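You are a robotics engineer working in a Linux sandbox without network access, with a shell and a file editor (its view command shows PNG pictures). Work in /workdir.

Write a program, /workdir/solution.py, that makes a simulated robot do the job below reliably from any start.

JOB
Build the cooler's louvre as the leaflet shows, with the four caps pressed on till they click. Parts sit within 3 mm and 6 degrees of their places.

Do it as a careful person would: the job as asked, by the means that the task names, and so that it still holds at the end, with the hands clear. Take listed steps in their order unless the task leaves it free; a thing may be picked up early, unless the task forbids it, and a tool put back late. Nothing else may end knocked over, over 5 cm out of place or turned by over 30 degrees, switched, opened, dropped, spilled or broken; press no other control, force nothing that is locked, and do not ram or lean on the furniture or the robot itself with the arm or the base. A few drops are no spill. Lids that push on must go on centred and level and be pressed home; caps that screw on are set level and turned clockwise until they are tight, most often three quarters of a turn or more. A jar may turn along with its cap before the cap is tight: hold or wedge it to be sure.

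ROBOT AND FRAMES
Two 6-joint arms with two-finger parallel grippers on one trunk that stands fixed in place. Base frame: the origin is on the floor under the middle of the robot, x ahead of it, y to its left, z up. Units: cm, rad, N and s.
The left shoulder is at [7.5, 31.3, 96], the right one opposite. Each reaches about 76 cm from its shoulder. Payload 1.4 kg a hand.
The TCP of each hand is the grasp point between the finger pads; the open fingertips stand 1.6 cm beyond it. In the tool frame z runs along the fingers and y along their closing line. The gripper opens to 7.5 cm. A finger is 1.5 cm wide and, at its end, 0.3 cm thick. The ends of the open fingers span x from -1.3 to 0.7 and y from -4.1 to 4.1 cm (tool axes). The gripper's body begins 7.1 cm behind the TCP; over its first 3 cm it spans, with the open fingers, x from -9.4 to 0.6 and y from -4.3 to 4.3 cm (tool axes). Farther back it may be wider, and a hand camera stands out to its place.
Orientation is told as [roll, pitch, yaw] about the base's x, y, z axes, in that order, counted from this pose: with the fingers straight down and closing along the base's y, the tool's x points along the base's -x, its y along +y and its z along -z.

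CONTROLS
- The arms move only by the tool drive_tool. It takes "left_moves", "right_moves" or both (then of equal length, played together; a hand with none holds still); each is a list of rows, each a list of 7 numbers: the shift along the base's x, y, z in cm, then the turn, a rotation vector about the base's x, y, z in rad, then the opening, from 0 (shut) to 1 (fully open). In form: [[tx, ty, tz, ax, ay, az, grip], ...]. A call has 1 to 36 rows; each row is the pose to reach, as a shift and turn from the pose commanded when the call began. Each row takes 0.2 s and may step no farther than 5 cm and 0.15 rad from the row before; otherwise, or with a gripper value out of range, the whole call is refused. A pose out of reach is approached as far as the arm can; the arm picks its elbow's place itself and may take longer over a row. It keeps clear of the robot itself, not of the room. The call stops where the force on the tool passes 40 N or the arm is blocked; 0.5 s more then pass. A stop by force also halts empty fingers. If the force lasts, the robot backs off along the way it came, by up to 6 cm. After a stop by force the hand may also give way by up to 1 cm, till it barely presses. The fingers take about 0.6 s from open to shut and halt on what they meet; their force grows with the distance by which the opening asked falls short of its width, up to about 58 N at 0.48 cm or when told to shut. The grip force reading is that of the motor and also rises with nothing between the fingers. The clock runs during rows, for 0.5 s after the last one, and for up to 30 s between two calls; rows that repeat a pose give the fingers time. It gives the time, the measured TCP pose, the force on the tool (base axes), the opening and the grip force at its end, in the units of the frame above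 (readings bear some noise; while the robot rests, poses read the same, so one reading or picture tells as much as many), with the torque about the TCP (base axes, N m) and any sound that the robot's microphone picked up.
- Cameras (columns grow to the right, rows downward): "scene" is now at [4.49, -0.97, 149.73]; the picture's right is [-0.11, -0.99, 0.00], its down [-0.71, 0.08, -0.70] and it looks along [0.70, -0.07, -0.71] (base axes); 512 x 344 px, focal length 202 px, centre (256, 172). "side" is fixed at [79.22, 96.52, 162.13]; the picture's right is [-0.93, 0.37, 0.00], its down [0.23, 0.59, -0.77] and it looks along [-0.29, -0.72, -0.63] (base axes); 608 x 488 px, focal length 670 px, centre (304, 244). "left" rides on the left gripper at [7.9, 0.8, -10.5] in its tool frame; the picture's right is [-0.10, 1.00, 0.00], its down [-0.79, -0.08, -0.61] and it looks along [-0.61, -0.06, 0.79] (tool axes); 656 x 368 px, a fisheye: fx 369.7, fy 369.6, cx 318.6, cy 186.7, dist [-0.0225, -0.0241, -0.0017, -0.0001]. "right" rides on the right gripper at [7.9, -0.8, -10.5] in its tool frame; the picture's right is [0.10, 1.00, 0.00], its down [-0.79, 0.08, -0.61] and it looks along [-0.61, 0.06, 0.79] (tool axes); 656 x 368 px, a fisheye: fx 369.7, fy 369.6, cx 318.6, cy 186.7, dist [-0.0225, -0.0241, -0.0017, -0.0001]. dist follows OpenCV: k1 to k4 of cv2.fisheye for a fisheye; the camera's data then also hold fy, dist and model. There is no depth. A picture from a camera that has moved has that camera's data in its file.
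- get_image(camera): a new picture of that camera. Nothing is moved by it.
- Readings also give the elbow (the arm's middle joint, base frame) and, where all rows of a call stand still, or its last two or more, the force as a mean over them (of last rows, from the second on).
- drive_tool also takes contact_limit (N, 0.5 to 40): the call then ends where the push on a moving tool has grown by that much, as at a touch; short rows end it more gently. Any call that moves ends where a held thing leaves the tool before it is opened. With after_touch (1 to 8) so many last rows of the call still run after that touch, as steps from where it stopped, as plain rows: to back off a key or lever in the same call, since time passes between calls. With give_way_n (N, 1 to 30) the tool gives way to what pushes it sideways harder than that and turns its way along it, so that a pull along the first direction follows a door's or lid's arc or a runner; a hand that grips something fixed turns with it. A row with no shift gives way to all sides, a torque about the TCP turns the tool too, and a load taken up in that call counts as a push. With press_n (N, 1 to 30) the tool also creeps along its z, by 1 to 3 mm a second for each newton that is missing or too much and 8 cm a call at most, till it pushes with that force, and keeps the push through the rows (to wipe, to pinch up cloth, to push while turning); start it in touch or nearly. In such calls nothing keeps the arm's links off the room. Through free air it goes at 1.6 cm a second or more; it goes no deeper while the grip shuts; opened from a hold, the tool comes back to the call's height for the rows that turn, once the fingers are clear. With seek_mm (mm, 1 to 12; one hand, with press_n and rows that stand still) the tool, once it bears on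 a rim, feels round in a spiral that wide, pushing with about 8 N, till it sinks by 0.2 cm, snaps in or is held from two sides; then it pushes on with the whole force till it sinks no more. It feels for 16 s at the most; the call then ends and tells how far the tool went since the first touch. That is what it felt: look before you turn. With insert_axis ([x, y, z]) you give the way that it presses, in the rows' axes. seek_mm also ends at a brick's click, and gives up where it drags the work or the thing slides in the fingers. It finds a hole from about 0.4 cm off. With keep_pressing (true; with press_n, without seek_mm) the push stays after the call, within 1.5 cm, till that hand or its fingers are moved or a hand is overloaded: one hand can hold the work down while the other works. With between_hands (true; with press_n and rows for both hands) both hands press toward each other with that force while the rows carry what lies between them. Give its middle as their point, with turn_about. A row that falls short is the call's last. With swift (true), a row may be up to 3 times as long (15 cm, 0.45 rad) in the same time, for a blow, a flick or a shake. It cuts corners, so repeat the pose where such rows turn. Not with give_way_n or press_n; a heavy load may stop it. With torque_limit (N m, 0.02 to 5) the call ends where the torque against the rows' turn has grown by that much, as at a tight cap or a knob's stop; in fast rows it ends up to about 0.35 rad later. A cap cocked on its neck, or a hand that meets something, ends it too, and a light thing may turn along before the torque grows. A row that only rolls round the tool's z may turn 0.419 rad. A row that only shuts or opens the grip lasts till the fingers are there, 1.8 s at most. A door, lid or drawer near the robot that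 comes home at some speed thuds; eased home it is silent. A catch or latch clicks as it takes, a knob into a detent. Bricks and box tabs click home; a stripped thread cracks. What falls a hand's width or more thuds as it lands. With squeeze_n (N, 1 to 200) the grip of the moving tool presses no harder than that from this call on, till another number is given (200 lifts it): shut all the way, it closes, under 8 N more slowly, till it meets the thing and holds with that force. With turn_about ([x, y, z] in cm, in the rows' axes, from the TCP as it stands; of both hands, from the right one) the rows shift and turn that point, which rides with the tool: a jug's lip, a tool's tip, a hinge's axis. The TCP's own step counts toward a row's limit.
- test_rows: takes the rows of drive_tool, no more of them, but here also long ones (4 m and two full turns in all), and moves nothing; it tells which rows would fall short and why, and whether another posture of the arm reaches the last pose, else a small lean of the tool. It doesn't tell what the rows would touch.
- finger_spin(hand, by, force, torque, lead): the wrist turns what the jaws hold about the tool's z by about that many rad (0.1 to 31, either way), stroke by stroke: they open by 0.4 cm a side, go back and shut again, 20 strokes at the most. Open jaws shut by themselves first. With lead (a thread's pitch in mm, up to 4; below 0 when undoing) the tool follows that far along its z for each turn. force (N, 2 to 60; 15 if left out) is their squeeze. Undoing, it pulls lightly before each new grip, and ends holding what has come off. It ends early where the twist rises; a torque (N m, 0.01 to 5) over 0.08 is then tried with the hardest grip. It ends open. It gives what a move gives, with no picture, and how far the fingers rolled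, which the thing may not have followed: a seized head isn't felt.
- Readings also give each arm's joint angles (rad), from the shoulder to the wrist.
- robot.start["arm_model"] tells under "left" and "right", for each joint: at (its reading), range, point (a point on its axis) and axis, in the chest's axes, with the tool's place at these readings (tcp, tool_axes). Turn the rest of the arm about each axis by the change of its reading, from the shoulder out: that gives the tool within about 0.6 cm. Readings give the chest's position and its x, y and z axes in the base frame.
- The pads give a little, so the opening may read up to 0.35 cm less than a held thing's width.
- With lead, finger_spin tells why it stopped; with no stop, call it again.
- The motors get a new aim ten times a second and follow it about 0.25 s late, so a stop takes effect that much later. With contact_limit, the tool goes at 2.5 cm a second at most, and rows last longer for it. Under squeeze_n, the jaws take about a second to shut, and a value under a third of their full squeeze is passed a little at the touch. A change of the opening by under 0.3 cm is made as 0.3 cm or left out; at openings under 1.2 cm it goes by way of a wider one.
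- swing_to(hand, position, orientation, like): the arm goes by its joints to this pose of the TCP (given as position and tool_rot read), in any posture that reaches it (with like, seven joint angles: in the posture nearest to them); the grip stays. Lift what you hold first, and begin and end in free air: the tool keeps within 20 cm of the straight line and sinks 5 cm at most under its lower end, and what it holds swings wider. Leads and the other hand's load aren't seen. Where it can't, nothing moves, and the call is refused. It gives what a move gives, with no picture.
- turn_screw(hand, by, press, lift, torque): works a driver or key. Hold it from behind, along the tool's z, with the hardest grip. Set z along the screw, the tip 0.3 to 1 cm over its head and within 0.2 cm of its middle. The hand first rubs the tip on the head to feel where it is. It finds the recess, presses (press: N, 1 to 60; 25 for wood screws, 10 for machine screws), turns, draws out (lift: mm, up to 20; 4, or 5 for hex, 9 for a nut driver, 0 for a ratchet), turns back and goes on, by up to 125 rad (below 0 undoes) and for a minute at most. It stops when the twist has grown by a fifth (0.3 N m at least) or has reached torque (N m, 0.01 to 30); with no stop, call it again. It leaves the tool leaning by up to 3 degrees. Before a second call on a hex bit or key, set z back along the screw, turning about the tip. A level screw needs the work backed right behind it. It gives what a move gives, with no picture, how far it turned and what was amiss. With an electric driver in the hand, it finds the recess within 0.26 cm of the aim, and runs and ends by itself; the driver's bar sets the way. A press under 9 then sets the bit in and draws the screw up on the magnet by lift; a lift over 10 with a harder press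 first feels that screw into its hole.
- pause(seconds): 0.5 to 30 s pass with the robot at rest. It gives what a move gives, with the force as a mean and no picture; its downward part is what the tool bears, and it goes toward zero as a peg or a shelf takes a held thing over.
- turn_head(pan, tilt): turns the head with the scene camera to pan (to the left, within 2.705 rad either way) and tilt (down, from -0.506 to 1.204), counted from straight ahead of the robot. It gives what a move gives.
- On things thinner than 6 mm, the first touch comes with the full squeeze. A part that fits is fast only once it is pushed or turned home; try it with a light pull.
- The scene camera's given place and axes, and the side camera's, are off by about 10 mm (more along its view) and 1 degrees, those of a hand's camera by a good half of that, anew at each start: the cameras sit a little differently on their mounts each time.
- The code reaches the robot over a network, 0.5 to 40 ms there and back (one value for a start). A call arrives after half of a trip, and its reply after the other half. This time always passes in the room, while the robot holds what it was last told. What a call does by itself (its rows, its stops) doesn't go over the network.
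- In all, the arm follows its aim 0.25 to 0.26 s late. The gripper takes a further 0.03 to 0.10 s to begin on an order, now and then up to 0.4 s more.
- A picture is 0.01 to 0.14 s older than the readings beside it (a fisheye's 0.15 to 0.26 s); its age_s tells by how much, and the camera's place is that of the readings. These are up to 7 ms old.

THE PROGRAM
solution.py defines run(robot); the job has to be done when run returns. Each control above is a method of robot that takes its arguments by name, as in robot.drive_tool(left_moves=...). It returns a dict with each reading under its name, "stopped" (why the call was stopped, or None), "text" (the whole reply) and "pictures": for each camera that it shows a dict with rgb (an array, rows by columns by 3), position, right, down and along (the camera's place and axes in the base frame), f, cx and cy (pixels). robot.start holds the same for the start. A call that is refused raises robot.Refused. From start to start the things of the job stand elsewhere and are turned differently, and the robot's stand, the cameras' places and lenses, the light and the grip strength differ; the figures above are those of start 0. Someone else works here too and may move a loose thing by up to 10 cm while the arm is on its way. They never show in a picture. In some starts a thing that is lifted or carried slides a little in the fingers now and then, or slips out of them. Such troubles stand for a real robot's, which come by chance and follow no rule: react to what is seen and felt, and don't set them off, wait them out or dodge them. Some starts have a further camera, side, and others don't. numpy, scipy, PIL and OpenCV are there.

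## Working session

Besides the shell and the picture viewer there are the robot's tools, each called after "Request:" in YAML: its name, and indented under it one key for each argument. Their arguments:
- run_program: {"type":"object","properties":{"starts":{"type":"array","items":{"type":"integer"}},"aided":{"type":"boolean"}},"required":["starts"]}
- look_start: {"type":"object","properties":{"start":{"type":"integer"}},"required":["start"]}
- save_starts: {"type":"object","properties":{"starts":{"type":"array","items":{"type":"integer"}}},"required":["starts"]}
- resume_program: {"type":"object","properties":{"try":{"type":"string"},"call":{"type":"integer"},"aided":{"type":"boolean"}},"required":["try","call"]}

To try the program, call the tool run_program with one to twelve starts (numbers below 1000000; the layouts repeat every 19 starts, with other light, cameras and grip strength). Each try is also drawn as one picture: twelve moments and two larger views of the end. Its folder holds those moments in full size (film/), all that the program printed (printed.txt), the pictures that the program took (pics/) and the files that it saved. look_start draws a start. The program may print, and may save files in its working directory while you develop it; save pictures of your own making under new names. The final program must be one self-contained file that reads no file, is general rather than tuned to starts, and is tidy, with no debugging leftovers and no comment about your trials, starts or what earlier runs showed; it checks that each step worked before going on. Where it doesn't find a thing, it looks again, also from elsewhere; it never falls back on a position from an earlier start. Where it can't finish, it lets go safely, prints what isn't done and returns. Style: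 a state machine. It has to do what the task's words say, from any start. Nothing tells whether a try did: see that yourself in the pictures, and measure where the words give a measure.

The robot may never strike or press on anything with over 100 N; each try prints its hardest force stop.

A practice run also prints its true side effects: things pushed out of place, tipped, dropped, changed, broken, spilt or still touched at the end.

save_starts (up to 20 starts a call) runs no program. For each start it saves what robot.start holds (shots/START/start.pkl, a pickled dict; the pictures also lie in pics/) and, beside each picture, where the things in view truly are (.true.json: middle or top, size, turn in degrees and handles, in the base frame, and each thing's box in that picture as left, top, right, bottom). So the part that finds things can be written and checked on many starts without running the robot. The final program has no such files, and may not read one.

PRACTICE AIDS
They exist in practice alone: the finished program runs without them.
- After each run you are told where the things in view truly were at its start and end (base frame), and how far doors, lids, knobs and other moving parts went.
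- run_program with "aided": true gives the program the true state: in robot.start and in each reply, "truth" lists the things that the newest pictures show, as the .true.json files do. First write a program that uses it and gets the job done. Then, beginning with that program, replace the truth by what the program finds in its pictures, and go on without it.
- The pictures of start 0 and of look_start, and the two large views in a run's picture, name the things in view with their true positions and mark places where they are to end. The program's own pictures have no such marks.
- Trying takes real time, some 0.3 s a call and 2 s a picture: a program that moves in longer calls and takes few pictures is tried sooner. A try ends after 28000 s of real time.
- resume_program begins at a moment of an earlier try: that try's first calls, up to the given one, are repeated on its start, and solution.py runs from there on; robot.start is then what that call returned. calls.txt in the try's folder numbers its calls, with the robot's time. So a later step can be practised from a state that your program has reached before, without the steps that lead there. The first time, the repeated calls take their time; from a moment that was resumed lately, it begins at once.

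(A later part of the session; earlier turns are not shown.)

```bash
cd /workdir; cat src/l_job.py
```

```text
# ---------------------------------------------------------------- the job

WANTED = {VANE: 8, STRIP: 2, LINK_BAR: 1, CAP: 4}
SEATED = 0.5                            # how far from its seat a part may be seen
PATIENCE = 15                           # failed steps after which the job is given up


def tour(world, places):
    """Pictures from these places of both hands."""
    views = []
    for hand in world.hands:
        for place in places:
            travel(world, hand, lookout(hand, *place), 0.0)
            views.append(hand.view())
        travel(world, hand, lookout(hand, *PARKING))
        hand.parked = True
    return views


def peer(world):
    """Pictures of the table just behind the frame, which its far rail hides from the other places."""
    views = []
    for hand in world.hands:
        for middle in (-9, 0, 9):
            points = apply(world.frame.T, grid(middle + span(4, 2), [0], [-0.4])) + 10 * world.bench.away
            if watch(world, hand, points):
                views.append(hand.view())
        park(world, hand)
    return views


def rounds(world):
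    """Pictures of the table, from more and more places."""
    yield tour(world, LOOKOUTS)
    if world.bench:
        yield peer(world)
    yield tour(world, MORE_LOOKOUTS)


def missing(world, kind):
    return WANTED[kind] - len(world.all(kind))


def place_stand(world, views):
    """Finds the stand with its vanes: at the start, or when one of them is lost because it has been moved."""
    old = world.all(STAND)
    standing = [thing for thing in world.things + world.lost[-1:] if thing.place in old]
    if not old or world.lost[-1] in standing:
        slots = [(inv(vane.place.T) @ vane.T)[0, 3] for vane in standing] or SLOTS
        T = find_stand(world, views, slots, *old)
        if T is not None and all(gap(stand.T, T) > 1.2 for stand in old):
            stand = Thing(STAND, T)
            world.things = [thing for thing in world.things if thing not in old + standing]
            world.things += [stand] + [Thing(VANE, T @ pose([x, 0, VANE.foot]), stand) for x in slots]


def take_stock(world, views):
    """Adds the things that the pictures show and that are still missing; True if none is missing then."""
    if missing(world, VANE):
        place_stand(world, views)
    for kind in WANTED:
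        lost = any(thing.kind is kind for thing in world.lost)
        for find in {VANE: [find_loose, find_fallen] * lost, CAP: [find_loose]}.get(kind, [find_fallen] * lost + [find_loose]):
            if missing(world, kind):
                world.things += find(world, views, kind, missing(world, kind))
    strips = world.all(STRIP)
    if len(strips) == 2 and not world.all(REST):
        world.things.append(Thing(REST, world.resting(REST, (strips[0].T + strips[1].T)[:3, 3] / 2, yaw_of(strips[0].T))))
    note("found", [len(world.all(kind)) for kind in WANTED], *[f"{c.T[:2, 3]}{getattr(c, 'note', '')}" for c in world.all(CAP)])  #D
    return not any(missing(world, kind) for kind in WANTED)


def seats(world):
    """The frame's seats in the leaflet's order; of a kind, those farthest from the parts come first."""
    places = {VANE: [(x, 0, HANG) for x in SLOTS], LINK_BAR: [(0, 0, 1.75)], STRIP: [(0, s * RAIL, RAIL_TOP) for s in SIDES],
              CAP: grid([-POST, POST], [-RAIL, RAIL], [RAIL_TOP + 1.0])}
    found = []
    for kind, points in places.items():
        source = np.mean([thing.T[:3, 3] for thing in world.all(kind)] + [BASES["right"]], axis=0)
        found += sorted((Place(kind, world.frame.T @ pose(p), True) for p in points),
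                        key=lambda place: -np.linalg.norm(place.T[:3, 3] - source))
    return found


class Job:
    """The state machine: each state does its step and returns the next state."""

    def __init__(self, robot):
        self.robot, self.world = robot, World(robot)
        self.seats, self.shunned = [], []
        self.move = self.goal = self.eyes = None
        self.troubles = self.strokes = self.searches = 0

    def run(self):
        state = self.survey
        while state:
            note("STATE", state.__name__)  #D
            try:
                state = state()
            except (Trouble, self.robot.Refused, np.linalg.LinAlgError) as trouble:
                note("TROUBLE", str(trouble))  #D
                state = self.recover(trouble) if state != self.finish else self.report

    def empty_seats(self):
        return [seat for seat in self.seats if not any(thing.place is seat for thing in self.world.things)]

    # ------------------------------------------------------------ states

    def survey(self):
        """Finds the frame, the table and the parts."""
        world, views = self.world, []
        for more in rounds(world):
            for hand in world.hands * (not world.bench):
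                own = [view for view in more if view.hand is hand]
                if not views:
                    hand.calibrate([hand.first_view] + own[:2])
                for view in own:
                    view.tool = hand.pose_at(view.joints)
                find_frame(world, own)
            views += more
            if world.frame:
                anchor(world, more if world.bench else views + views)
                world.bench = Bench(world, views)
                if take_stock(world, views):
                    break
        if not world.frame:
            print("The frame was not found.")
            return self.report
        self.seats = seats(world)
        return self.choose

    def search(self):
        """Looks again for the parts that are missing."""
        views = []
        self.searches += 1
        for more in rounds(self.world):
            anchor(self.world, more)
            views += more
            if take_stock(self.world, views):
                break
        return self.choose

    def choose(self):
        """Picks the next move: fallen parts are put right and awkward caps are fetched, then the seats are filled in order."""
        world, empty, self.move = self.world, self.empty_seats(), None
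        if not empty or self.troubles > PATIENCE:
            return self.finish
        planner, seat = Planner(world, self.shunned), empty[0]
        if self.searches < len(world.lost):
            return self.search
        self.move = cheapest(self.righting(thing) for thing in world.things if thing.fallen)
        if not self.move and seat.kind is not CAP:
            self.move = self.fetching(planner)
        if not self.move:
            filled = self.seats[:self.seats.index(seat)]
            things = [thing for thing in world.all(seat.kind) if thing.place not in filled]
            if seat.kind is CAP:
                things = [thing for thing in things if thing.place not in self.seats]
            things = lying_at(seat, things) or things
            self.move = cheapest(planner.direct(thing, seat) for thing in things)
            if things and (not self.move or self.move.cost > (EASY if seat.kind is VANE else 7)):
                spots = [spot for spot in self.spots(seat.kind) if spot is not seat]
                self.move = cheapest([self.move, planner.by_way_of(things, spots, [seat])])
            self.move = self.move or cheapest(self.righting(thing) for thing in things)
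        if self.move:
            m = self.move; note("MOVE", m.thing.kind.name, m.hand.side, m.cost, "lean", m.grip.lean, "tilt", np.degrees(np.arcsin(-m.grip.T[2, 0])), m.thing.T[:2, 3], m.place.T[:2, 3], m.place.seat)  #D
            return self.take
        if missing(world, seat.kind) and self.searches < len(world.lost) + 2:
            return self.search
        print(f"No {seat.kind.name} that a hand can bring to its seat was found.")
        return self.finish

    def spots(self, kind, thing=None, angles=()):
        """Free places to leave a thing for a while, upright or rolled either way by these angles."""
        world = self.world
        if kind is VANE:
            spots = [seat for seat in self.empty_seats() if seat.kind is VANE]
        else:
            spots = rest_spots(world) * (kind is STRIP) + table_spots(world, kind, 14 if kind is CAP else 8, [thing])
        spots = [spot.tipped(s * angle) for spot in spots for angle in angles for s in SIDES] or spots
        return [spot for spot in spots if vacant(world, spot, thing)]

    def righting(self, thing):
        """A move that brings a fallen thing to its seat, else to a spot where it gets its right stance,
        else to one where it lies better for that."""
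        planner, empty, kind = Planner(self.world, self.shunned, thing), self.empty_seats(), thing.kind
        own = [seat for seat in empty if seat.kind is kind]
        move = planner.direct(thing, empty[0]) if empty[0] in own else None
        if move and move.cost < 6.5:
            return move
        good = [spot for spot in self.spots(kind, thing) + self.spots(kind, thing, TIPPING[kind])
                if spot.seat or any(planner.direct(spot.settled, seat) for seat in own)]
        move = cheapest([move, *(planner.direct(thing, spot) for spot in good)])
        if kind in (STRIP, LINK_BAR) and (not move or move.cost > 6):
            move = cheapest([move, planner.by_way_of([thing], self.spots(kind, thing, [90]), good)])
        return move

    def tidied(self):
        """The world as it will be once a strip that is in use has been put back."""
        world = copy.copy(self.world)
        world.things = world.things + ([Thing(STRIP, self.move.place.T)] if self.move else [])
        return world

    def awkward_caps(self, limit):
        """The loose caps whose grip would cost more than that once the other parts are in the frame,
        each with its cost as things stand, the cheapest first."""
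        now, later = self.tidied(), self.tidied()
        caps = [cap for cap in now.all(CAP) if cap.place is None]
        for _ in range(2):
            later.things = [t for t in now.things if t.kind not in WANTED] + caps + [Thing(LOUVRE, now.frame.T)]
            caps = [cap for cap in caps if taking_cost(later, cap, cap.T) + 1.5 * cap.misses > limit]
        return sorted(((taking_cost(now, cap, cap.T) + 1.5 * cap.misses, cap) for cap in caps), key=lambda pair: pair[0])

    def fetching(self, planner):
        """A move that brings an awkward cap to a better place: by hand if that is safe, else with a strip.
        Where neither will do, the caps beside it are cleared away first."""
        def by_hand(cap):
            return cheapest(planner.direct(cap, spot) for spot in table_spots(world, CAP, 5))

        def clearing(cap):
            beside = [c for c in world.all(CAP) if c.place is None and 0 < gap(c.T, cap.T) < 13]
            return cheapest(by_hand(c) for c in beside if taking_cost(world, c, c.T) + 1.5 * c.misses <= HARD)

        world, awkward = self.world, self.awkward_caps(EASY)
        move = by_hand(awkward[0][1]) if awkward and awkward[0][0] <= HARD else None
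        for cost, cap in self.awkward_caps(HARD) if awkward and not move else []:
            move = move or (cost > HARD and self.strokes < 14 and planner.sweeping(cap)) or clearing(cap) or by_hand(cap)
        return move

    def take(self):
        take(self.world, self.move)
        return self.sweep if self.move.sweeps else self.carry

    def sweep(self):
        """With a strip in hand, sweeps a cap that no hand can take well."""
        world, move = self.world, self.move
        self.strokes += 1
        for cost, cap in self.awkward_caps(HARD):
            if cost > HARD and self.strokes < 16:
                ways = lanes(self.tidied(), cap)
                stroke = best_stroke(world, move.hand, move.thing, cap, ways, inv(move.thing.grip)[None], np.zeros(1))
                if stroke:
                    note("STROKE", cost, cap.T[:2, 3], stroke.cost, yaw_of(stroke.lane) / DEG, stroke.length, np.degrees(np.arcsin(abs(stroke.plough[2, 0]))))  #D
                    cap.misses = 0
                    sweep(world, move, stroke)
                    return self.sweep
        return self.carry

    def carry(self):
        self.goal, self.eyes = bring(self.world, self.move)
        return self.set_in

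    def set_in(self):
        set_in(self.world, self.eyes, self.move, self.goal)
        return self.press if self.move.place.seat and self.move.thing.kind is CAP else self.release

    def press(self):
        """Presses a cap on till it clicks; without a click, only a look can tell that it is home."""
        hand = self.move.hand
        for attempt in range(2):
            press_home(hand)
            if hand.clicked:
                return self.release
        note("NO CLICK")  #D
        behold(self.world, self.eyes, self.move)
        hand.clicked = misses(self.move.thing, self.goal)[0, 2] < 0.15
        if not hand.clicked:
            raise Trouble("the cap did not click home")
        return self.release

    def release(self):
        move = self.move
        let_go(move)
        self.goal = move.place.settled.T @ inv(move.place.T) @ self.goal
        move.thing.fallen = abs(self.goal[2, 2]) < 0.9
        if move.place.seat and move.thing.kind is CAP and not move.hand.clicked:
            raise Trouble("the cap came loose again")
        if not check_place(self.world, self.eyes, move.thing, self.goal, SEATED if move.place.seat else np.inf):
            raise Trouble(f"the {move.thing.kind.name} does not sit in its seat")
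        move.thing.place = move.place
        move.thing.T = self.goal if move.place.seat else slid(self.goal, move.thing.T)
        return self.choose

    def recover(self, trouble):
        """The state to go on with after a step has failed."""
        print(f"A step failed: {trouble}.")
        self.troubles += 1
        move = self.move
        if isinstance(trouble, Lost):
            self.world.forget(trouble.thing)
        if not move or self.troubles > 2 * PATIENCE:
            return self.choose
        if not isinstance(trouble, Lost):
            self.shunned.append((move.hand, move.grip))
            move.thing.misses += 1
        if move.hand.load and move.place is move.origin:
            return self.set_down
        return self.back_off

    def back_off(self):
        """Draws the hand up; what it still holds goes back to where it was taken, or else to a free spot."""
        world, move, kind = self.world, self.move, self.move.thing.kind
        move.hand.slide(shifted(move.hand.T, LIFT * EZ), 0.8)
        if not move.hand.load:
            park(world, move.hand)
            return self.choose
        if move.thing.fallen or putting(world, move, move.origin)[0] > HARD:
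            spots = self.spots(kind, move.thing) + self.spots(kind, move.thing, TIPPING[kind])
            move.origin = min([move.origin] + spots, key=lambda spot: putting(world, move, spot)[0] + (spot is move.origin))
        move.place, move.sweeps = move.origin, False
        return self.carry

    def set_down(self):
        """Lets go of a thing that can't be put back, on whatever lies under it."""
        move, self.move = self.move, None
        put_down(self.world, move)
        self.world.forget(move.thing)
        return self.choose

    def finish(self):
        for hand in self.world.hands * bool(self.world.bench):
            park(self.world, hand)
        return self.report

    def report(self):
        left = [seat.kind.name for seat in self.empty_seats()]
        if left or not self.seats:
            print("Not done:", ", ".join(f"{left.count(name)} x {name}" for name in dict.fromkeys(left)) or "everything")
        else:
            print("The louvre is built.")


def run(robot):
    Job(robot).run()
```

```bash
cd /workdir; cat src/k_skills.py src/i_find.py
```

```text
# ---------------------------------------------------------------- skills

LOOKOUTS = [(-20, 42, 102, 25), (-5, 27, 99, 0), (15, 44, 102, 27), (28, 34, 103, 12)]
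MORE_LOOKOUTS = [(45, 30, 99, 0), (28, 51, 94, 24), (-5, 50, 95, 20), (-40, 34, 103, 12)]
SQUEEZE, LIFT = 30, 4.0


def travel(world, hand, T, opening=None):
    """Takes a hand to T round what is in its way; the other arm makes room if need be."""
    via, other = [], world.other(hand)
    if hand.joints_for(T)[1] < -1.5:
        raise Trouble(f"the {hand.side} hand can't reach its place")
    if world.bench:
        width = hand.width if hand.load else max(hand.width, opening or 0)
        via, short = route(world, hand, T, width)
        near = arms_apart(hand, hand.joints_for(T)[0][None], width, other, other.joints)[0] < 6
        if (near or short > 0.5) and not other.load and not other.parked:
            park(world, other)
            via, short = route(world, hand, T, width)
        if short > 0.3: note("route short", hand.side, short)  #D
    if gap(hand.T, T) > 12:
        hand.residual = np.eye(4)
    hand.parked = False
    hand.settle(T, via, opening)


def park(world, hand):
    if not hand.parked:
        hand.parked = True
        hand.settle(lookout(hand, *PARKING), route(world, hand, lookout(hand, *PARKING), hand.width)[0])
        hand.residual = np.eye(4)
        if gap(hand.read, hand.aim) > 1.0:          # in free air, the arm is where it was told to be
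            hand.aim, hand.lag = hand.read, np.zeros(6)


def look(world, hands, loose, wide=1.0):
    seen = Observation(world, [hand.view() for hand in hands], loose, wide=wide)
    note_look(seen)  #D
    return seen


def watch(world, hand, points, work=None):
    """Takes a hand to where it sees the points well; False if there is no such place."""
    place = watching_pose(world, hand, points, work)
    if place is not None and np.abs(change(hand.T, place)).max() > 1e-6:
        travel(world, hand, place, FULL)
    return place is not None


def locate(world, hands, thing):
    """Looks where exactly a thing lies; what it stands in has gone along with it. False if it is not seen."""
    before = thing.T
    for sigma in (np.sqrt(AT_REST.reshape(2, 3) ** 2 @ before[:3, :3] ** 2).ravel(), ASKEW):
        seen = look(world, hands, {thing: sigma})
        if seen.shows(thing):
            break
    else:
        return False
    seen.adopt()
    if thing.kind is VANE and not thing.fallen:         # seen edge on, its lean can't be told
        thing.T = thing.T @ pose(PIN * EZ, about(1, np.arcsin(thing.T[2, 0]))) @ pose(-PIN * EZ)
    for other in world.things:
        if other is not thing and isinstance(thing.place, Thing) and thing.place in (other, other.place):
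            other.T = shifted(other.T, (thing.T - before)[:3, 3] * [1, 1, 0])
    return True


def eyes_on(world, hand, thing):
    """Takes both hands to where they see a thing well; gives those that do."""
    points = apply(thing.T, thing.kind.sight_points)
    return [h for h in (hand, world.other(hand)) if watch(world, h, points)] or [hand]


def find_fallen(world, views, kind, count):
    """Up to count lost things of a kind, however they lie. The likeliest are looked at from near by, to tell which side is up."""
    def plainest(pairs):
        return sorted(pairs, key=lambda pair: -pair[0])

    middle, found, visited = kind.shape.core.mean(0), [], []
    rolls = [pose(middle, turn(kind.axis * k * np.pi / 2)) @ pose(-middle) for k in range(4)]
    for quality, thing in plainest(fit_fallen(world, best_views(world, views, kind, T, 3), kind, T) for T in fallen_guesses(world, views, kind)):
        if quality > 0.6 and len(visited) < 3 and len(found) < count and plausible(world, thing, visited, 0.1):
            near = [hand.view() for hand in eyes_on(world, world.hands[0], thing)]
            anchor(world, near)
            near += best_views(world, views, kind, thing.T, 2)
            quality, thing = plainest(fit_fallen(world, near, kind, thing.T @ roll) for roll in rolls)[0]
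            note("FALLEN", kind.name, thing.T[:3, 3], thing.T[2, :3], quality)  #D
            visited.append(thing)
            found += [thing] * int(quality > 0.65)
    return found


def take(world, move):
    """Grips a thing where it is seen to be, and lifts it."""
    hand, thing, grip, handling = move.hand, move.thing, move.grip, HANDLING[move.thing.kind]

    def grasp(rise):
        return thing.T @ grip.T @ pose(rise * grip.way)

    def off(rise):
        shift, angles = np.split(change(hand.T, grasp(rise)), 2)
        return np.r_[np.maximum(np.abs(shift @ thing.T[:3, :3]) - handling.slack * thing.kind.axis, 0), np.abs(angles)]

    thing.T = thing.T @ move.taken
    blind = thing.misses or thing.kind is CAP and hidden(world, hand, grasp(handling.above), thing)
    if blind and not locate(world, eyes_on(world, hand, thing), thing):
        raise Lost(thing, "is not where it was")
    travel(world, hand, grasp(handling.above + 2.5), grip.opening)
    for attempt in range(7):
        seen = not (blind and thing.kind is CAP and hidden(world, hand, hand.T, thing)) and locate(world, [hand], thing)
        if not (seen or attempt):
            if not blind:
                raise Trouble(f"the {thing.kind.name} does not show under the hand")
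            look(world, [hand], {}, 0.4).adopt()
        miss = off(handling.above) / (1 + attempt / 4)
        note("take", hand.side, thing.kind.name, change(hand.T, grasp(handling.above)))  #D
        if miss[:2].max() < 0.12 and miss[2] < 0.35 and miss[3:].max() < 0.02:
            hand.slide(grasp(-grip.dip))
            note("down", change(hand.T, grasp(0)), hand.force)  #D
            if np.linalg.norm(off(0)[:3]) < 0.45 + 0.05 * attempt:
                break
            hand.slide(grasp(handling.above + 1), 0.8)
        hand.home(grasp(handling.above), np.zeros((1, 3)), 0.08, 1.0)
    else:
        raise Trouble(f"the fingers can't get at the {thing.kind.name}")
    hand.grip(0.0, squeeze_n=SQUEEZE)
    note("shut", hand.width, hand.reply[hand.side + "_grip_force"], change(hand.T, grasp(0)))  #D
    if not grip.width - min(0.45, 0.7 * grip.width) < hand.width < grip.opening - 0.35:
        hand.grip(grip.opening)
        hand.slide(grasp(handling.above + 2), 0.8)
        raise Trouble(f"the fingers missed the {thing.kind.name}")
    move.origin = Place(thing.kind, thing.T)
    thing.held_by(hand)
    thing.place, hand.clicked = None, False
    centre(thing, grip)
    hand.slide(shifted(hand.T, LIFT * EZ), 0.8)


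def centre(thing, grip):
    """Reckons with the fingers' having brought the thing between them into line."""
    middle = thing.kind.hull.mean(0)
    if thing.kind is CAP and thing.hand.width < grip.width + 0.05:
        askew = np.cross(thing.grip[:3, 2], unit(thing.grip[:3, 2] * [1, 0, 1]))
        thing.grip = thing.grip @ pose(middle) @ pose(rot=turn(askew @ thing.grip[:3, :3])) @ pose(-middle)
    thing.grip = shifted(thing.grip, -EY * apply(thing.grip, middle)[1])


def check_hold(move):
    if move.hand.width < move.grip.width - min(0.6, 0.7 * move.grip.width):
        raise Lost(move.thing, "slipped out of the fingers")


def behold(world, hands, move):
    """Finds how a held thing sits in the fingers, and where."""
    thing = move.thing
    check_hold(move)
    for scale in (1, 4):
        seen = look(world, hands, {thing: (CAP_IN_HAND if thing.kind is CAP and scale == 1 else IN_HAND) * scale}, scale ** 0.3)
        if seen.shows(thing):
            seen.adopt()
            return
    note("NOT SHOWN")  #D
    seen.adopt([])


def misses(thing, T):
    marks = HANDLING[thing.kind].marks
    return apply(thing.T, marks) - apply(T, marks)


def putting(world, move, place):
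    """The cost of putting a held thing at a place, as it sits in the fingers, and the pose that it is to have there."""
    grip = copy.copy(move.grip)
    grip.T = inv(move.thing.grip)
    costs, turned = stances(world, move.hand, place.kind, place.T, [grip, move.grip], [], place)
    return costs[0], place.T @ turned[0 if np.isfinite(costs[0]) else 1]


def bring(world, move):
    """Carries a held thing over its place, with the other hand watching; gives its goal and the hands that see it."""
    hand, thing, handling = move.hand, move.thing, HANDLING[move.thing.kind]
    goal, hands, watcher = putting(world, move, move.place)[1], [hand], world.other(hand)
    work = np.array([shifted(goal, rise * EZ) @ inv(thing.grip) for rise in (handling.entry, 0, 4.2, 7)])
    travel(world, hand, work[2])
    if watch(world, watcher, apply(goal, thing.kind.sight_points) + handling.entry * EZ, work):
        hands.append(watcher)
    behold(world, hands, move)
    return goal, hands


def sweep(world, move, stroke):
    """Pushes a cap along its lane with the end of the held strip, and looks after each stage whether it came along."""
    hand, strip, cap, along = move.hand, move.thing, stroke.cap, stroke.lane[:3, 0]

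    def strip_at(ahead, rise=0.0):
        return pose(cap.T[:3, 3] + ahead * along + rise * EZ, stroke.lane[:3, :3]) @ stroke.plough

    def go(ahead, rise=0.0):
        return hand.follow(strip_at(ahead, rise) @ inv(strip.grip))

    def sees_cap(doubt):
        check_hold(move)
        seen = look(world, hands, {strip: IN_HAND, cap: AT_REST * [doubt, doubt, 1, 1, 1, 1]}, 1.5)
        seen.adopt([thing for thing in (strip, cap) if seen.shows(thing)])
        cap.T = world.resting(CAP, cap.T[:3, 3], 0.0)
        note("sweep cap", apply(inv(stroke.lane), cap.T[:3, 3]), seen.shows(cap), "tip", apply(inv(stroke.lane) @ strip.T @ inv(stroke.plough), np.zeros(3)), seen.shows(strip), hand.force)  #D
        return seen.shows(cap)

    lag, hands, watcher = hand.lag, [hand], world.other(hand)
    strips = np.array([strip_at(ahead, rise) for rise in (0, LIFT) for ahead in (-RUN_IN, stroke.length)])
    travel(world, hand, strips[2] @ inv(strip.grip))
    points = np.vstack([apply(stroke.lane, grid(np.linspace(0, stroke.length, 4), SIDES, [0.3, 1.5])),
                        *(apply(T, STRIP.shape.core[::3]) for T in strips[:2])])
    if watch(world, watcher, points[points[:, 2] < world.table + 7], strips @ inv(strip.grip)):
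        hands.append(watcher)
    for rise in (1.5, 0.0):
        sees_cap(1)
        go(-RUN_IN, rise)
    sees_cap(1)
    for stage in range(int(stroke.length / 2.5) + 2):
        ahead = min(stroke.length - (cap.T - stroke.lane)[:3, 3] @ along, 2.5)
        if ahead < 0.4 or not go(ahead):
            break
        cap.T = expected = shifted(cap.T, ahead * along)
        if sees_cap(2.5) and gap(cap.T, expected) > 1.0:
            break
    hand.follow(shifted(hand.T, 0.3 * EZ - 0.6 * along))
    hand.lag = lag
    hand.slide(shifted(hand.T, LIFT * EZ), 0.8)
    if not (sees_cap(1) or watcher not in hands or hidden(world, watcher, watcher.T, cap) or sees_cap(4)):
        raise Lost(cap, "is not where it was swept to")


def line_up(world, hands, move, T):
    """Brings a held thing to T, from above, by looking and correcting."""
    thing, handling = move.thing, HANDLING[move.thing.kind]
    tolerance = handling.tolerance if move.place.seat else 0.2
    for attempt in range(4):
        move.hand.home(T @ inv(thing.grip), apply(thing.grip, handling.marks), tolerance, handling.drop)
        behold(world, hands, move)
        miss = np.abs(misses(thing, T)).max(0)
        note("line", thing.kind.name, step_of(inv(T) @ thing.T), thing.hand.force)  #D
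        if miss[:2].max() < tolerance * (1.5 + attempt / 3) and miss[2] < 0.25:
            return
    if miss[:2].max() > 0.4 + 4 * tolerance:
        raise Trouble(f"the {thing.kind.name} can't be lined up with its place")


def lower(thing, T):
    """Lowers a held thing to T in short steps; False as soon as it is held up."""
    height = thing.T[2, 3] - T[2, 3]
    while height > 0:
        height = max(0.0, height - 0.95)
        thing.hand.slide(shifted(T, height * EZ) @ inv(thing.grip), 0.25)
        note("lower", height, step_of(inv(T) @ thing.T), thing.hand.force)  #D
        if misses(thing, T)[:, 2].max() > height + 0.4:
            return False
    return True


def set_in(world, hands, move, goal):
    """Lowers a held thing into its place, trying again wherever it is held up."""
    thing, handling = move.thing, HANDLING[move.thing.kind]
    release = shifted(goal, (move.grip.release if move.place.seat else -0.15) * EZ)
    for attempt in range(10):
        aside = 0.03 * max(attempt - 2, 0) * np.array([np.cos(2.4 * attempt), np.sin(2.4 * attempt), 0])
        line_up(world, hands, move, shifted(goal, handling.entry * EZ + aside))
        lowered = lower(thing, shifted(release, aside))
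        behold(world, hands, move)
        miss = np.abs(misses(thing, release)).max(0)
        note("IN" if lowered else "HELD UP", step_of(inv(goal) @ thing.T), thing.hand.force)  #D
        if miss.max() < (0.42 if move.place.seat else 1.2):
            return
    raise Trouble(f"the {thing.kind.name} does not go in")


def press_home(hand):
    """Presses down harder and harder till there is a click, then eases off the same way."""
    force = 0
    while force < 40 and not hand.clicked:
        force += 5
        hand.press(5)
        note("press", force, hand.T[:3, 3], hand.force, hand.reply.get("heard"))  #D
    hand.press(min(4 - force, 0))
    note("eased", hand.T[:3, 3], hand.force, hand.reply.get("heard"))  #D


def let_go(move):
    hand, thing = move.hand, move.thing
    thing.held_by(None)
    hand.grip(max(hand.width, move.grip.width) + 1.2)
    hand.slide(hand.T @ pose((HANDLING[thing.kind].above + 2.5) * move.grip.way), 0.8)


def put_down(world, move):
    """Lowers a held thing straight down till something bears it, and lets go."""
    thing = move.thing
    lower(thing, shifted(thing.T, (world.table - apply(thing.T, thing.kind.hull)[:, 2].min()) * EZ))
    let_go(move)


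def check_place(world, hands, thing, goal, tolerance):
    """Looks whether a thing that was let go sits at its goal; in doubt, again from other places."""
    def sits():
        rests = HANDLING[thing.kind].marks + (PIN * EZ if thing.kind is VANE else 0)
        note("LEFT", thing.kind.name, step_of(inv(goal) @ thing.T))  #D
        return (np.abs(apply(thing.T, rests) - apply(goal, rests)) < tolerance).all()

    thing.T = goal
    seen = look(world, hands, {thing: LET_GO})
    if seen.shows(thing):
        seen.adopt()
        if sits():
            return True
    if not locate(world, eyes_on(world, hands[0], thing), thing):
        raise Lost(thing, "is not where it was put")
    return sits()


# ---------------------------------------------------------------- finding things on the table

CELL = 0.4
MAP_X, MAP_Y = np.arange(22, 88, CELL), np.arange(-80, 76, CELL)
FRAME_BLOCK = Shape([box((-13.7, -8.5, 0), (13.7, 8.5, 4.2))], pitch=9)
ROUGH = np.array([0.8, 0.8, 0.25, 0.01, 0.01, 0.04])
ROLLS = {VANE: (0, 60, -60, 90, -90), STRIP: (0, 90), LINK_BAR: (0, 90, -90)}       # how long things lie after a fall
< truncated lines 327-329 >
..., frame=None, shares=None):
    """The pictures' likeness to a colour, or a share of it for each, laid on a level plane,
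    and which cells they show (past the frame, if given)."""
    cells = grid(MAP_X, MAP_Y, [height]).reshape(len(MAP_X), len(MAP_Y), 3)
    total, weight = np.zeros((2,) + cells.shape[:2], np.float32)
    for view in views:
        seen = apply(inv(view.camera), cells)
        pixels = view.picture.project(seen)
        shown = (view.free(pixels) & (seen[..., 2] > 1)) * (30 / np.linalg.norm(seen, axis=-1)) ** 3
        if frame:
            back = inv(frame.T)
            shown *= ~FRAME_BLOCK.hides(apply(back, view.camera[:3, 3]), apply(back, cells.reshape(-1, 3)), 0.0).reshape(shown.shape)
        total += shown * view.picture.sample(view.picture.likeness(colour) * (shares[view] if shares else 1), pixels)
        weight += shown
    return total / np.maximum(weight, 1e-6), np.float32(weight > 0.03)


def on_map(image, points):
    cells = np.round((points[..., :2] - [MAP_X[0], MAP_Y[0]]) / CELL).astype(int)
    i, j = np.moveaxis(np.clip(cells, 0, np.array(image.shape) - 1), -1, 0)
    return image[i, j]


def mean_under(image, kernel):
    return cv2.filter2D(image, -1, np.float32(kernel / np.abs(kernel).sum()), borderType=cv2.BORDER_CONSTANT)


def peaks(score, size, step, count, least):
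    """The best places and turns by score(u, v), a map for a window whose cells lie at (u, v)."""
    steps, yaws = span(size, CELL), np.arange(0, np.pi, step)
    scores = [score(*(grid(steps, steps) @ turn(EZ * yaw)[:2, :2]).T.reshape(2, len(steps), -1)) for yaw in yaws]
    best, which = np.max(scores, 0), np.argmax(scores, 0)
    tops = np.argwhere((best == ndimage.maximum_filter(best, 7)) & (best > least))
    return [(np.array([MAP_X[i], MAP_Y[j]]), yaws[which[i, j]]) for i, j in tops[np.argsort(-best[tuple(tops.T)])[:count]]]


def patches(views, colour, height, half, count, wall=99.0, rim=(1.0, 2.4), step=3 * DEG, within=1):
    """The likeliest places and turns of a rectangle (half sizes) that stands out from a rim around it."""
    likeness, shown = top_view(views, colour, height)

    def score(u, v):
        out = np.maximum(np.abs(u) - half[0], np.abs(v) - half[1])
        apart = np.maximum(out, -out - wall)
        inner, outer = (mean_under(likeness * shown, mask) * (1 + slack) / (mean_under(shown, mask) + slack)
                        for mask, slack in ((1.0 * (apart <= 0), 0.5), (1.0 * (apart > rim[0]) * (apart < rim[1]), 0.05)))
        return (inner - outer) * within

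    return peaks(score, np.hypot(*half) + rim[1], step, count, 0.15)


class Bench:
    """Maps of the table top: how far each cell lies within its edge, and how high the leaflet stands there."""

    def __init__(self, world, views):
        def largest(mask):
            labels = ndimage.label(mask)[0]
            return labels == np.argmax(np.bincount(labels.ravel(), minlength=2)[1:]) + 1

        def rounded(mask, operation, size):
            disc = cv2.getStructuringElement(cv2.MORPH_ELLIPSE, (int(size / CELL) | 1,) * 2)
            return cv2.morphologyEx(np.uint8(mask), operation, disc) > 0

        self.away = world.frame.T[:3, 1] * np.sign(world.frame.T[0, 1])
        wood = np.prod(top_view(views, "wood", world.table), 0)
        white = np.prod(top_view(views, "white", world.table, world.frame), 0)
        cells = grid(MAP_X, MAP_Y, [world.table]).reshape(len(MAP_X), len(MAP_Y), 3)
        along, across, _ = np.moveaxis(apply(inv(world.frame.T), cells), -1, 0)
        behind = (across * np.sign(world.frame.T[0, 1]) > 10) & (np.abs(along) < 45)
        card = largest(rounded(rounded(white > 0.5, cv2.MORPH_CLOSE, 3) & behind, cv2.MORPH_OPEN, 5))
        card = rounded(card, cv2.MORPH_CLOSE, 15)
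        self.leaflet = (ndimage.distance_transform_edt(~card) - ndimage.distance_transform_edt(card)) * CELL
        jig = (np.abs(along) < 16) & (np.abs(across - 2 * np.sign(world.frame.T[0, 1])) < 13)
        top = rounded(rounded(wood > 0.4, cv2.MORPH_OPEN, 1.5) | jig | card, cv2.MORPH_CLOSE, 7)
        self.inside = ndimage.distance_transform_edt(largest(ndimage.binary_fill_holes(top))) * CELL

    def off_leaflet(self, points, table):
        """About the distance of points from the leaflet, which leans away from its foot."""
        return on_map(self.leaflet, points - 0.3 * (points[..., 2:] - table) * self.away)


def best_views(world, views, kind, T, count):
    """The views that show most of a thing there, and largest."""
    def worth(view):
        seen = apply(inv(view.camera) @ T, kind.skin)
        free = view.free(view.picture.project(seen)) & (seen[:, 2] > 1)
        for thing in world.things:
            if thing.kind.shape and thing.kind is not kind and free.any():
                free[free] = ~Sight(view.picture, thing.kind.shape, inv(view.camera) @ thing.T).hides(seen[free])
        return free.mean() ** 2 / np.linalg.norm(seen.mean(0))

    worths = np.array([worth(view) for view in views])
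    return [views[n] for n in np.argsort(-worths)[:count] if worths[n] > 0.3 * worths.max()]


def match(view, kind, members, guess, sigma, tries):
    """Fits a rigid group of things of one kind to a picture; gives the fit and the group's pose."""
    hidden = view.gripper()

    def scene(x):
        T = inv(view.camera) @ guess @ nudge(x)
        return [Sight(view.picture, kind.shape, T @ member) for member in members] + hidden

    fit = Fit(scene, 2 * sigma, home_in(scene, np.zeros(6), sigma, tries), reaches=(8, 6, 5, 4, 3, 2, 2, 1.5))
    return fit, guess @ nudge(fit.x)


def find_frame(world, views):
    """Looks for the frame in one hand's pictures, and sets that arm's model by it."""
    height = world.table if world.frame else TABLE_GUESS
    sigma = np.array([1.2, 1.2, 1.0, 0.04, 0.04, 0.04])
    for place, yaw in patches(views, "grey", height + 2.5, (13.4, 8.6), 6, wall=2.6, rim=(1.2, 3.0)):
        guess = level([*place, height + BOARD], yaw)
        for view in best_views(world, views, FRAME, guess, 2):
            fit, T = match(view, FRAME, [np.eye(4)], guess, sigma, 20000)
            if fit.count[0] < 300 or fit.quality < 0.58:
                continue
            if world.frame is None:
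                world.frame = Thing(FRAME, level(T[:3, 3], wrap(yaw_of(T) + np.pi / 2, np.pi) - np.pi / 2))
                world.things.append(world.frame)
            if T[:3, 0] @ world.frame.T[:3, 0] < 0:
                T = T @ HALF_TURN
            view.hand.model.learn(view.hand.side, view.joints, world.frame.T @ inv(T) @ view.tool, np.zeros((6, 6)))
            return True
    return False


def anchor(world, views):
    """Sets each picture's place by the frame where it shows, else by the arm's model."""
    for view in views:
        view.tool = view.hand.pose_at(view.joints)
        seen = Observation(world, [view], {})
        seen.adopt()
        view.tool = seen.tool(view)


def find_stand(world, views, slots, old=None):
    """The pose of the stand, near the old one if given, by the vanes at those places along it; None if it is not seen."""
    members = [pose(x * EX) for x in slots]
    middle, half = np.mean(slots), np.ptp(slots) / 2 + 1.4
    white = np.prod(top_view(views, "cream", world.table + 3.2), 0)
    cells, heading = grid(MAP_X, MAP_Y, [world.table]), yaw_of(old.T) if old else 0.0
    within = (world.bench.leaflet.ravel() > 3) & (FRAME.distance(apply(inv(world.frame.T), cells)) > 3)
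    if old:
        within &= np.linalg.norm(cells - apply(old.T, middle * EX), axis=1) < 13

    def stripes(u, v):
        window = (np.abs(u) < half) * (np.abs(v) < 6.6)
        waves = (mean_under(white, window * f(2 * np.pi * u / 2.8)) for f in (np.cos, np.sin))
        return np.hypot(*waves) * within.reshape(white.shape)

    def fitted(view, guess, scale):
        fit, T = match(view, VANE, members, guess, scale * np.array([1.0, 0.8, 0.25, 0.01, 0.01, 0.05]), int(3000 * scale))
        return fit.match.sum() / len(slots) * (fit.count.sum() > 80 * len(slots)), T

    best, found = 0.55, None
    for place, yaw in peaks(stripes, np.hypot(half, 6.6), 3 * DEG, 5, 0.02):
        guess = world.resting(VANE, place, heading + wrap(yaw - heading, np.pi)) @ pose(-middle * EX)
        for view in best_views(world, views, STAND, guess, 2):
            quality, T = fitted(view, guess, 1.0)
            while quality > 0.35:
                beside = max((fitted(view, T @ pose(s * 2.8 * EX), 0.15) for s in SIDES), key=lambda pair: pair[0])
                if beside[0] <= quality:
                    break
                quality, T = beside
            note("  stand", T[:2, 3], quality)  #D
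            if quality > best:
                best, found = quality + 0.05, world.resting(STAND, T[:3, 3], yaw_of(T))
    return found


def guesses(world, views, kind):
    """Poses at which a missing thing of a kind may lie."""
    within = (world.bench.inside > 0.8) & (world.bench.leaflet > -0.5)
    if kind is VANE:
        racks = [stand.T @ pose(VANE.foot * EZ) for stand in world.all(STAND)] + [world.frame.T @ pose(HANG * EZ)]
        return [rack @ pose(x * EX) for rack in racks for x in SLOTS]
    if kind is CAP:
        places = [p for view in views for p in patches([view], "black", world.table + 0.8, (0.7, 0.7), 12, step=4, within=within)]
    else:
        places = patches(views, kind.colour, world.table + kind.foot + 1.0, (kind.hull[-1, 0], 0.9), 6, within=within)
    return [world.resting(kind, place, yaw) for place, yaw in places]


def strays(world, views, kind):
    """Cells of the room over the table, and how much of a kind's colour shows in each: near where such a thing
    was lost, in no broad sheet, and most where no known thing accounts for it."""
    shares = {view: (1 + view.beside([Sight(view.picture, kind.shape, inv(view.camera) @ t.T) for t in world.all(kind)], 0.3))
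              * (1 - view.picture.likeness("grey")) / 2 for view in views}
    heights = world.table + np.arange(-0.2, 8.5, CELL)
    cells = grid(MAP_X, MAP_Y, heights)
    layers = [np.prod(top_view(views, kind.colour, height, shares=shares), 0) for height in heights]
    values = np.stack([ndimage.white_tophat(layer, int(6 / CELL)) for layer in layers], -1).ravel()
    values *= cdist(cells[:, :2], [thing.T[:2, 3] for thing in world.lost if thing.kind is kind]).min(1) < 14 + kind.hull.max()
    values *= (cells[:, 2] > world.table) * (on_map(world.bench.inside, cells) > 1) * (world.bench.off_leaflet(cells, world.table) > 1.5)
    for thing in world.things:
        values[values > 0.1] *= thing.kind.distance(apply(inv(thing.T), cells[values > 0.1])) > 0
    return cells, values


def fallen_guesses(world, views, kind):
    """Poses of a thing that may lie anyhow: chance ones, bettered step by step till they lie in its colour."""
    cells, values = strays(world, views, kind)
    volume = values.reshape(len(MAP_X), len(MAP_Y), -1)
    lying = pose(rot=turn(np.cross(kind.axis, EX) * np.pi / 2)) @ pose(-kind.shape.core.mean(0))
    random, found = np.random.default_rng(0), []

    def placed(x):
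        return poses(x[:, :3], about(2, x[:, 3]) @ about(1, x[:, 4]) @ about(0, roll * DEG)) @ lying

    def score(x):
        places = (apply(placed(x), kind.shape.core) - cells[0]) / CELL
        return ndimage.map_coordinates(volume, places.T, order=1).mean(0) - 0.1 * np.abs(x[:, 4])

    for roll in ROLLS[kind] * bool((values > 0.25).any()):
        x = np.c_[random.choice(cells[values > 0.25], 20000), random.uniform(1, 1 + np.pi, 20000), np.zeros(20000)]
        scores = score(x)
        for scale in np.geomspace(1, 0.1, 60):
            trial = x + scale * np.array([1, 1, 1, 0.15, 0.15]) * random.standard_normal(x.shape)
            x, scores = np.where((score(trial) > scores)[:, None], trial, x), np.maximum(score(trial), scores)
            best = np.argsort(-scores)[:max(len(x) * 4 // 5, 500)]
            x, scores = x[best], scores[best]
        firsts = ~np.tril(cdist(x[:, :2], x[:, :2]) < 3, -1).any(1) & (scores > 0.15)
        note("  fallen", kind.name, roll, x[firsts][:3], scores[firsts][:3])  #D
        found += list(placed(x[firsts][:3]))
    return found


def fit_fallen(world, views, kind, guess):
    """How plainly the pictures show a thing that lies about as guessed, and that thing."""
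    thing = Thing(kind, guess)
    seen = Observation(world, views, {thing: TUMBLED + np.r_[0.3 * kind.axis, 0.1 * kind.axis]}, anchored=False, wide=0.4)
    T = seen.pose(thing)
    height = apply(T, kind.shape.corners)[:, 2].min() - world.table
    thing.T, thing.fallen = shifted(T, max(-height, 0) * EZ), abs(T[2, 2]) < 0.997 or height > kind.foot + 0.4
    note("  fit", kind.name, T[:3, 3], T[2, :3], seen.seen(thing), seen.colour(thing))  #D
    canted = 0 if kind is VANE else np.abs(T[2, 1:3]).min()
    return (seen.seen(thing)[0] - 0.8 * canted ** 2) * (seen.shows(thing) and plausible(world, thing, room=0.1)), thing


def find_loose(world, views, kind, count):
    """Up to count things of a kind that are not yet known, the plainest first."""
    found, tried = {}, []
    for guess in guesses(world, views, kind):
        thing = Thing(kind, guess)
        if any(np.linalg.norm(guess - T) < 0.8 for T in tried) or not plausible(world, thing):
            continue
        tried.append(guess)
        chosen = best_views(world, views, kind, guess, 3 if kind is CAP else 2)
        if len(chosen) < (2 if kind is CAP else 1):
            continue
        seen = Observation(world, chosen, {thing: ASKEW if kind is VANE else ROUGH}, anchored=False, wide=0.4)
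        thing.T = slid(guess, seen.pose(thing))
        quality, points = seen.seen(thing)
        thing.misses = sum(t.kind is kind and gap(t.T, thing.T) < 1.5 for t in world.lost)
        plainness = quality + 0.3 * seen.colour(thing) - 0.15 * thing.misses
        note("  try", kind.name, guess[:3, 3], guess[2, 2], seen.pose(thing)[:3, 3], quality, points, plainness) if world.lost else 0  #D
        astray = kind is VANE and abs((inv(guess) @ thing.T)[0, 3]) > 0.8
        if seen.shows(thing) and points > 80 and plainness > 0.6 and not astray:
            found[thing] = plainness
            tried.append(thing.T)
            thing.note = f"q{quality:.2f}/{points} c{seen.colour(thing):.2f}"  #D
    kept = []
    for thing in sorted(found, key=found.get, reverse=True):
        kept += [thing] * plausible(world, thing, kept)
    return kept[:count]


def plausible(world, thing, others=(), room=0.45):
    """Whether a thing would be within the arms' range and in nothing else."""
    middle = thing.kind.hull.mean(0)
    if min(np.linalg.norm(thing.T[:2, 3] - base[:2]) for base in BASES.values()) > 80:
        return False
    spine = apply(thing.T, middle * np.array([[1, 1, 1], [1, 1, 1.8]]))
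    return all(other.kind.distance(apply(inv(other.T), spine)).min() > room
               for other in (*world.things, *others) if other.kind is not REST)
```

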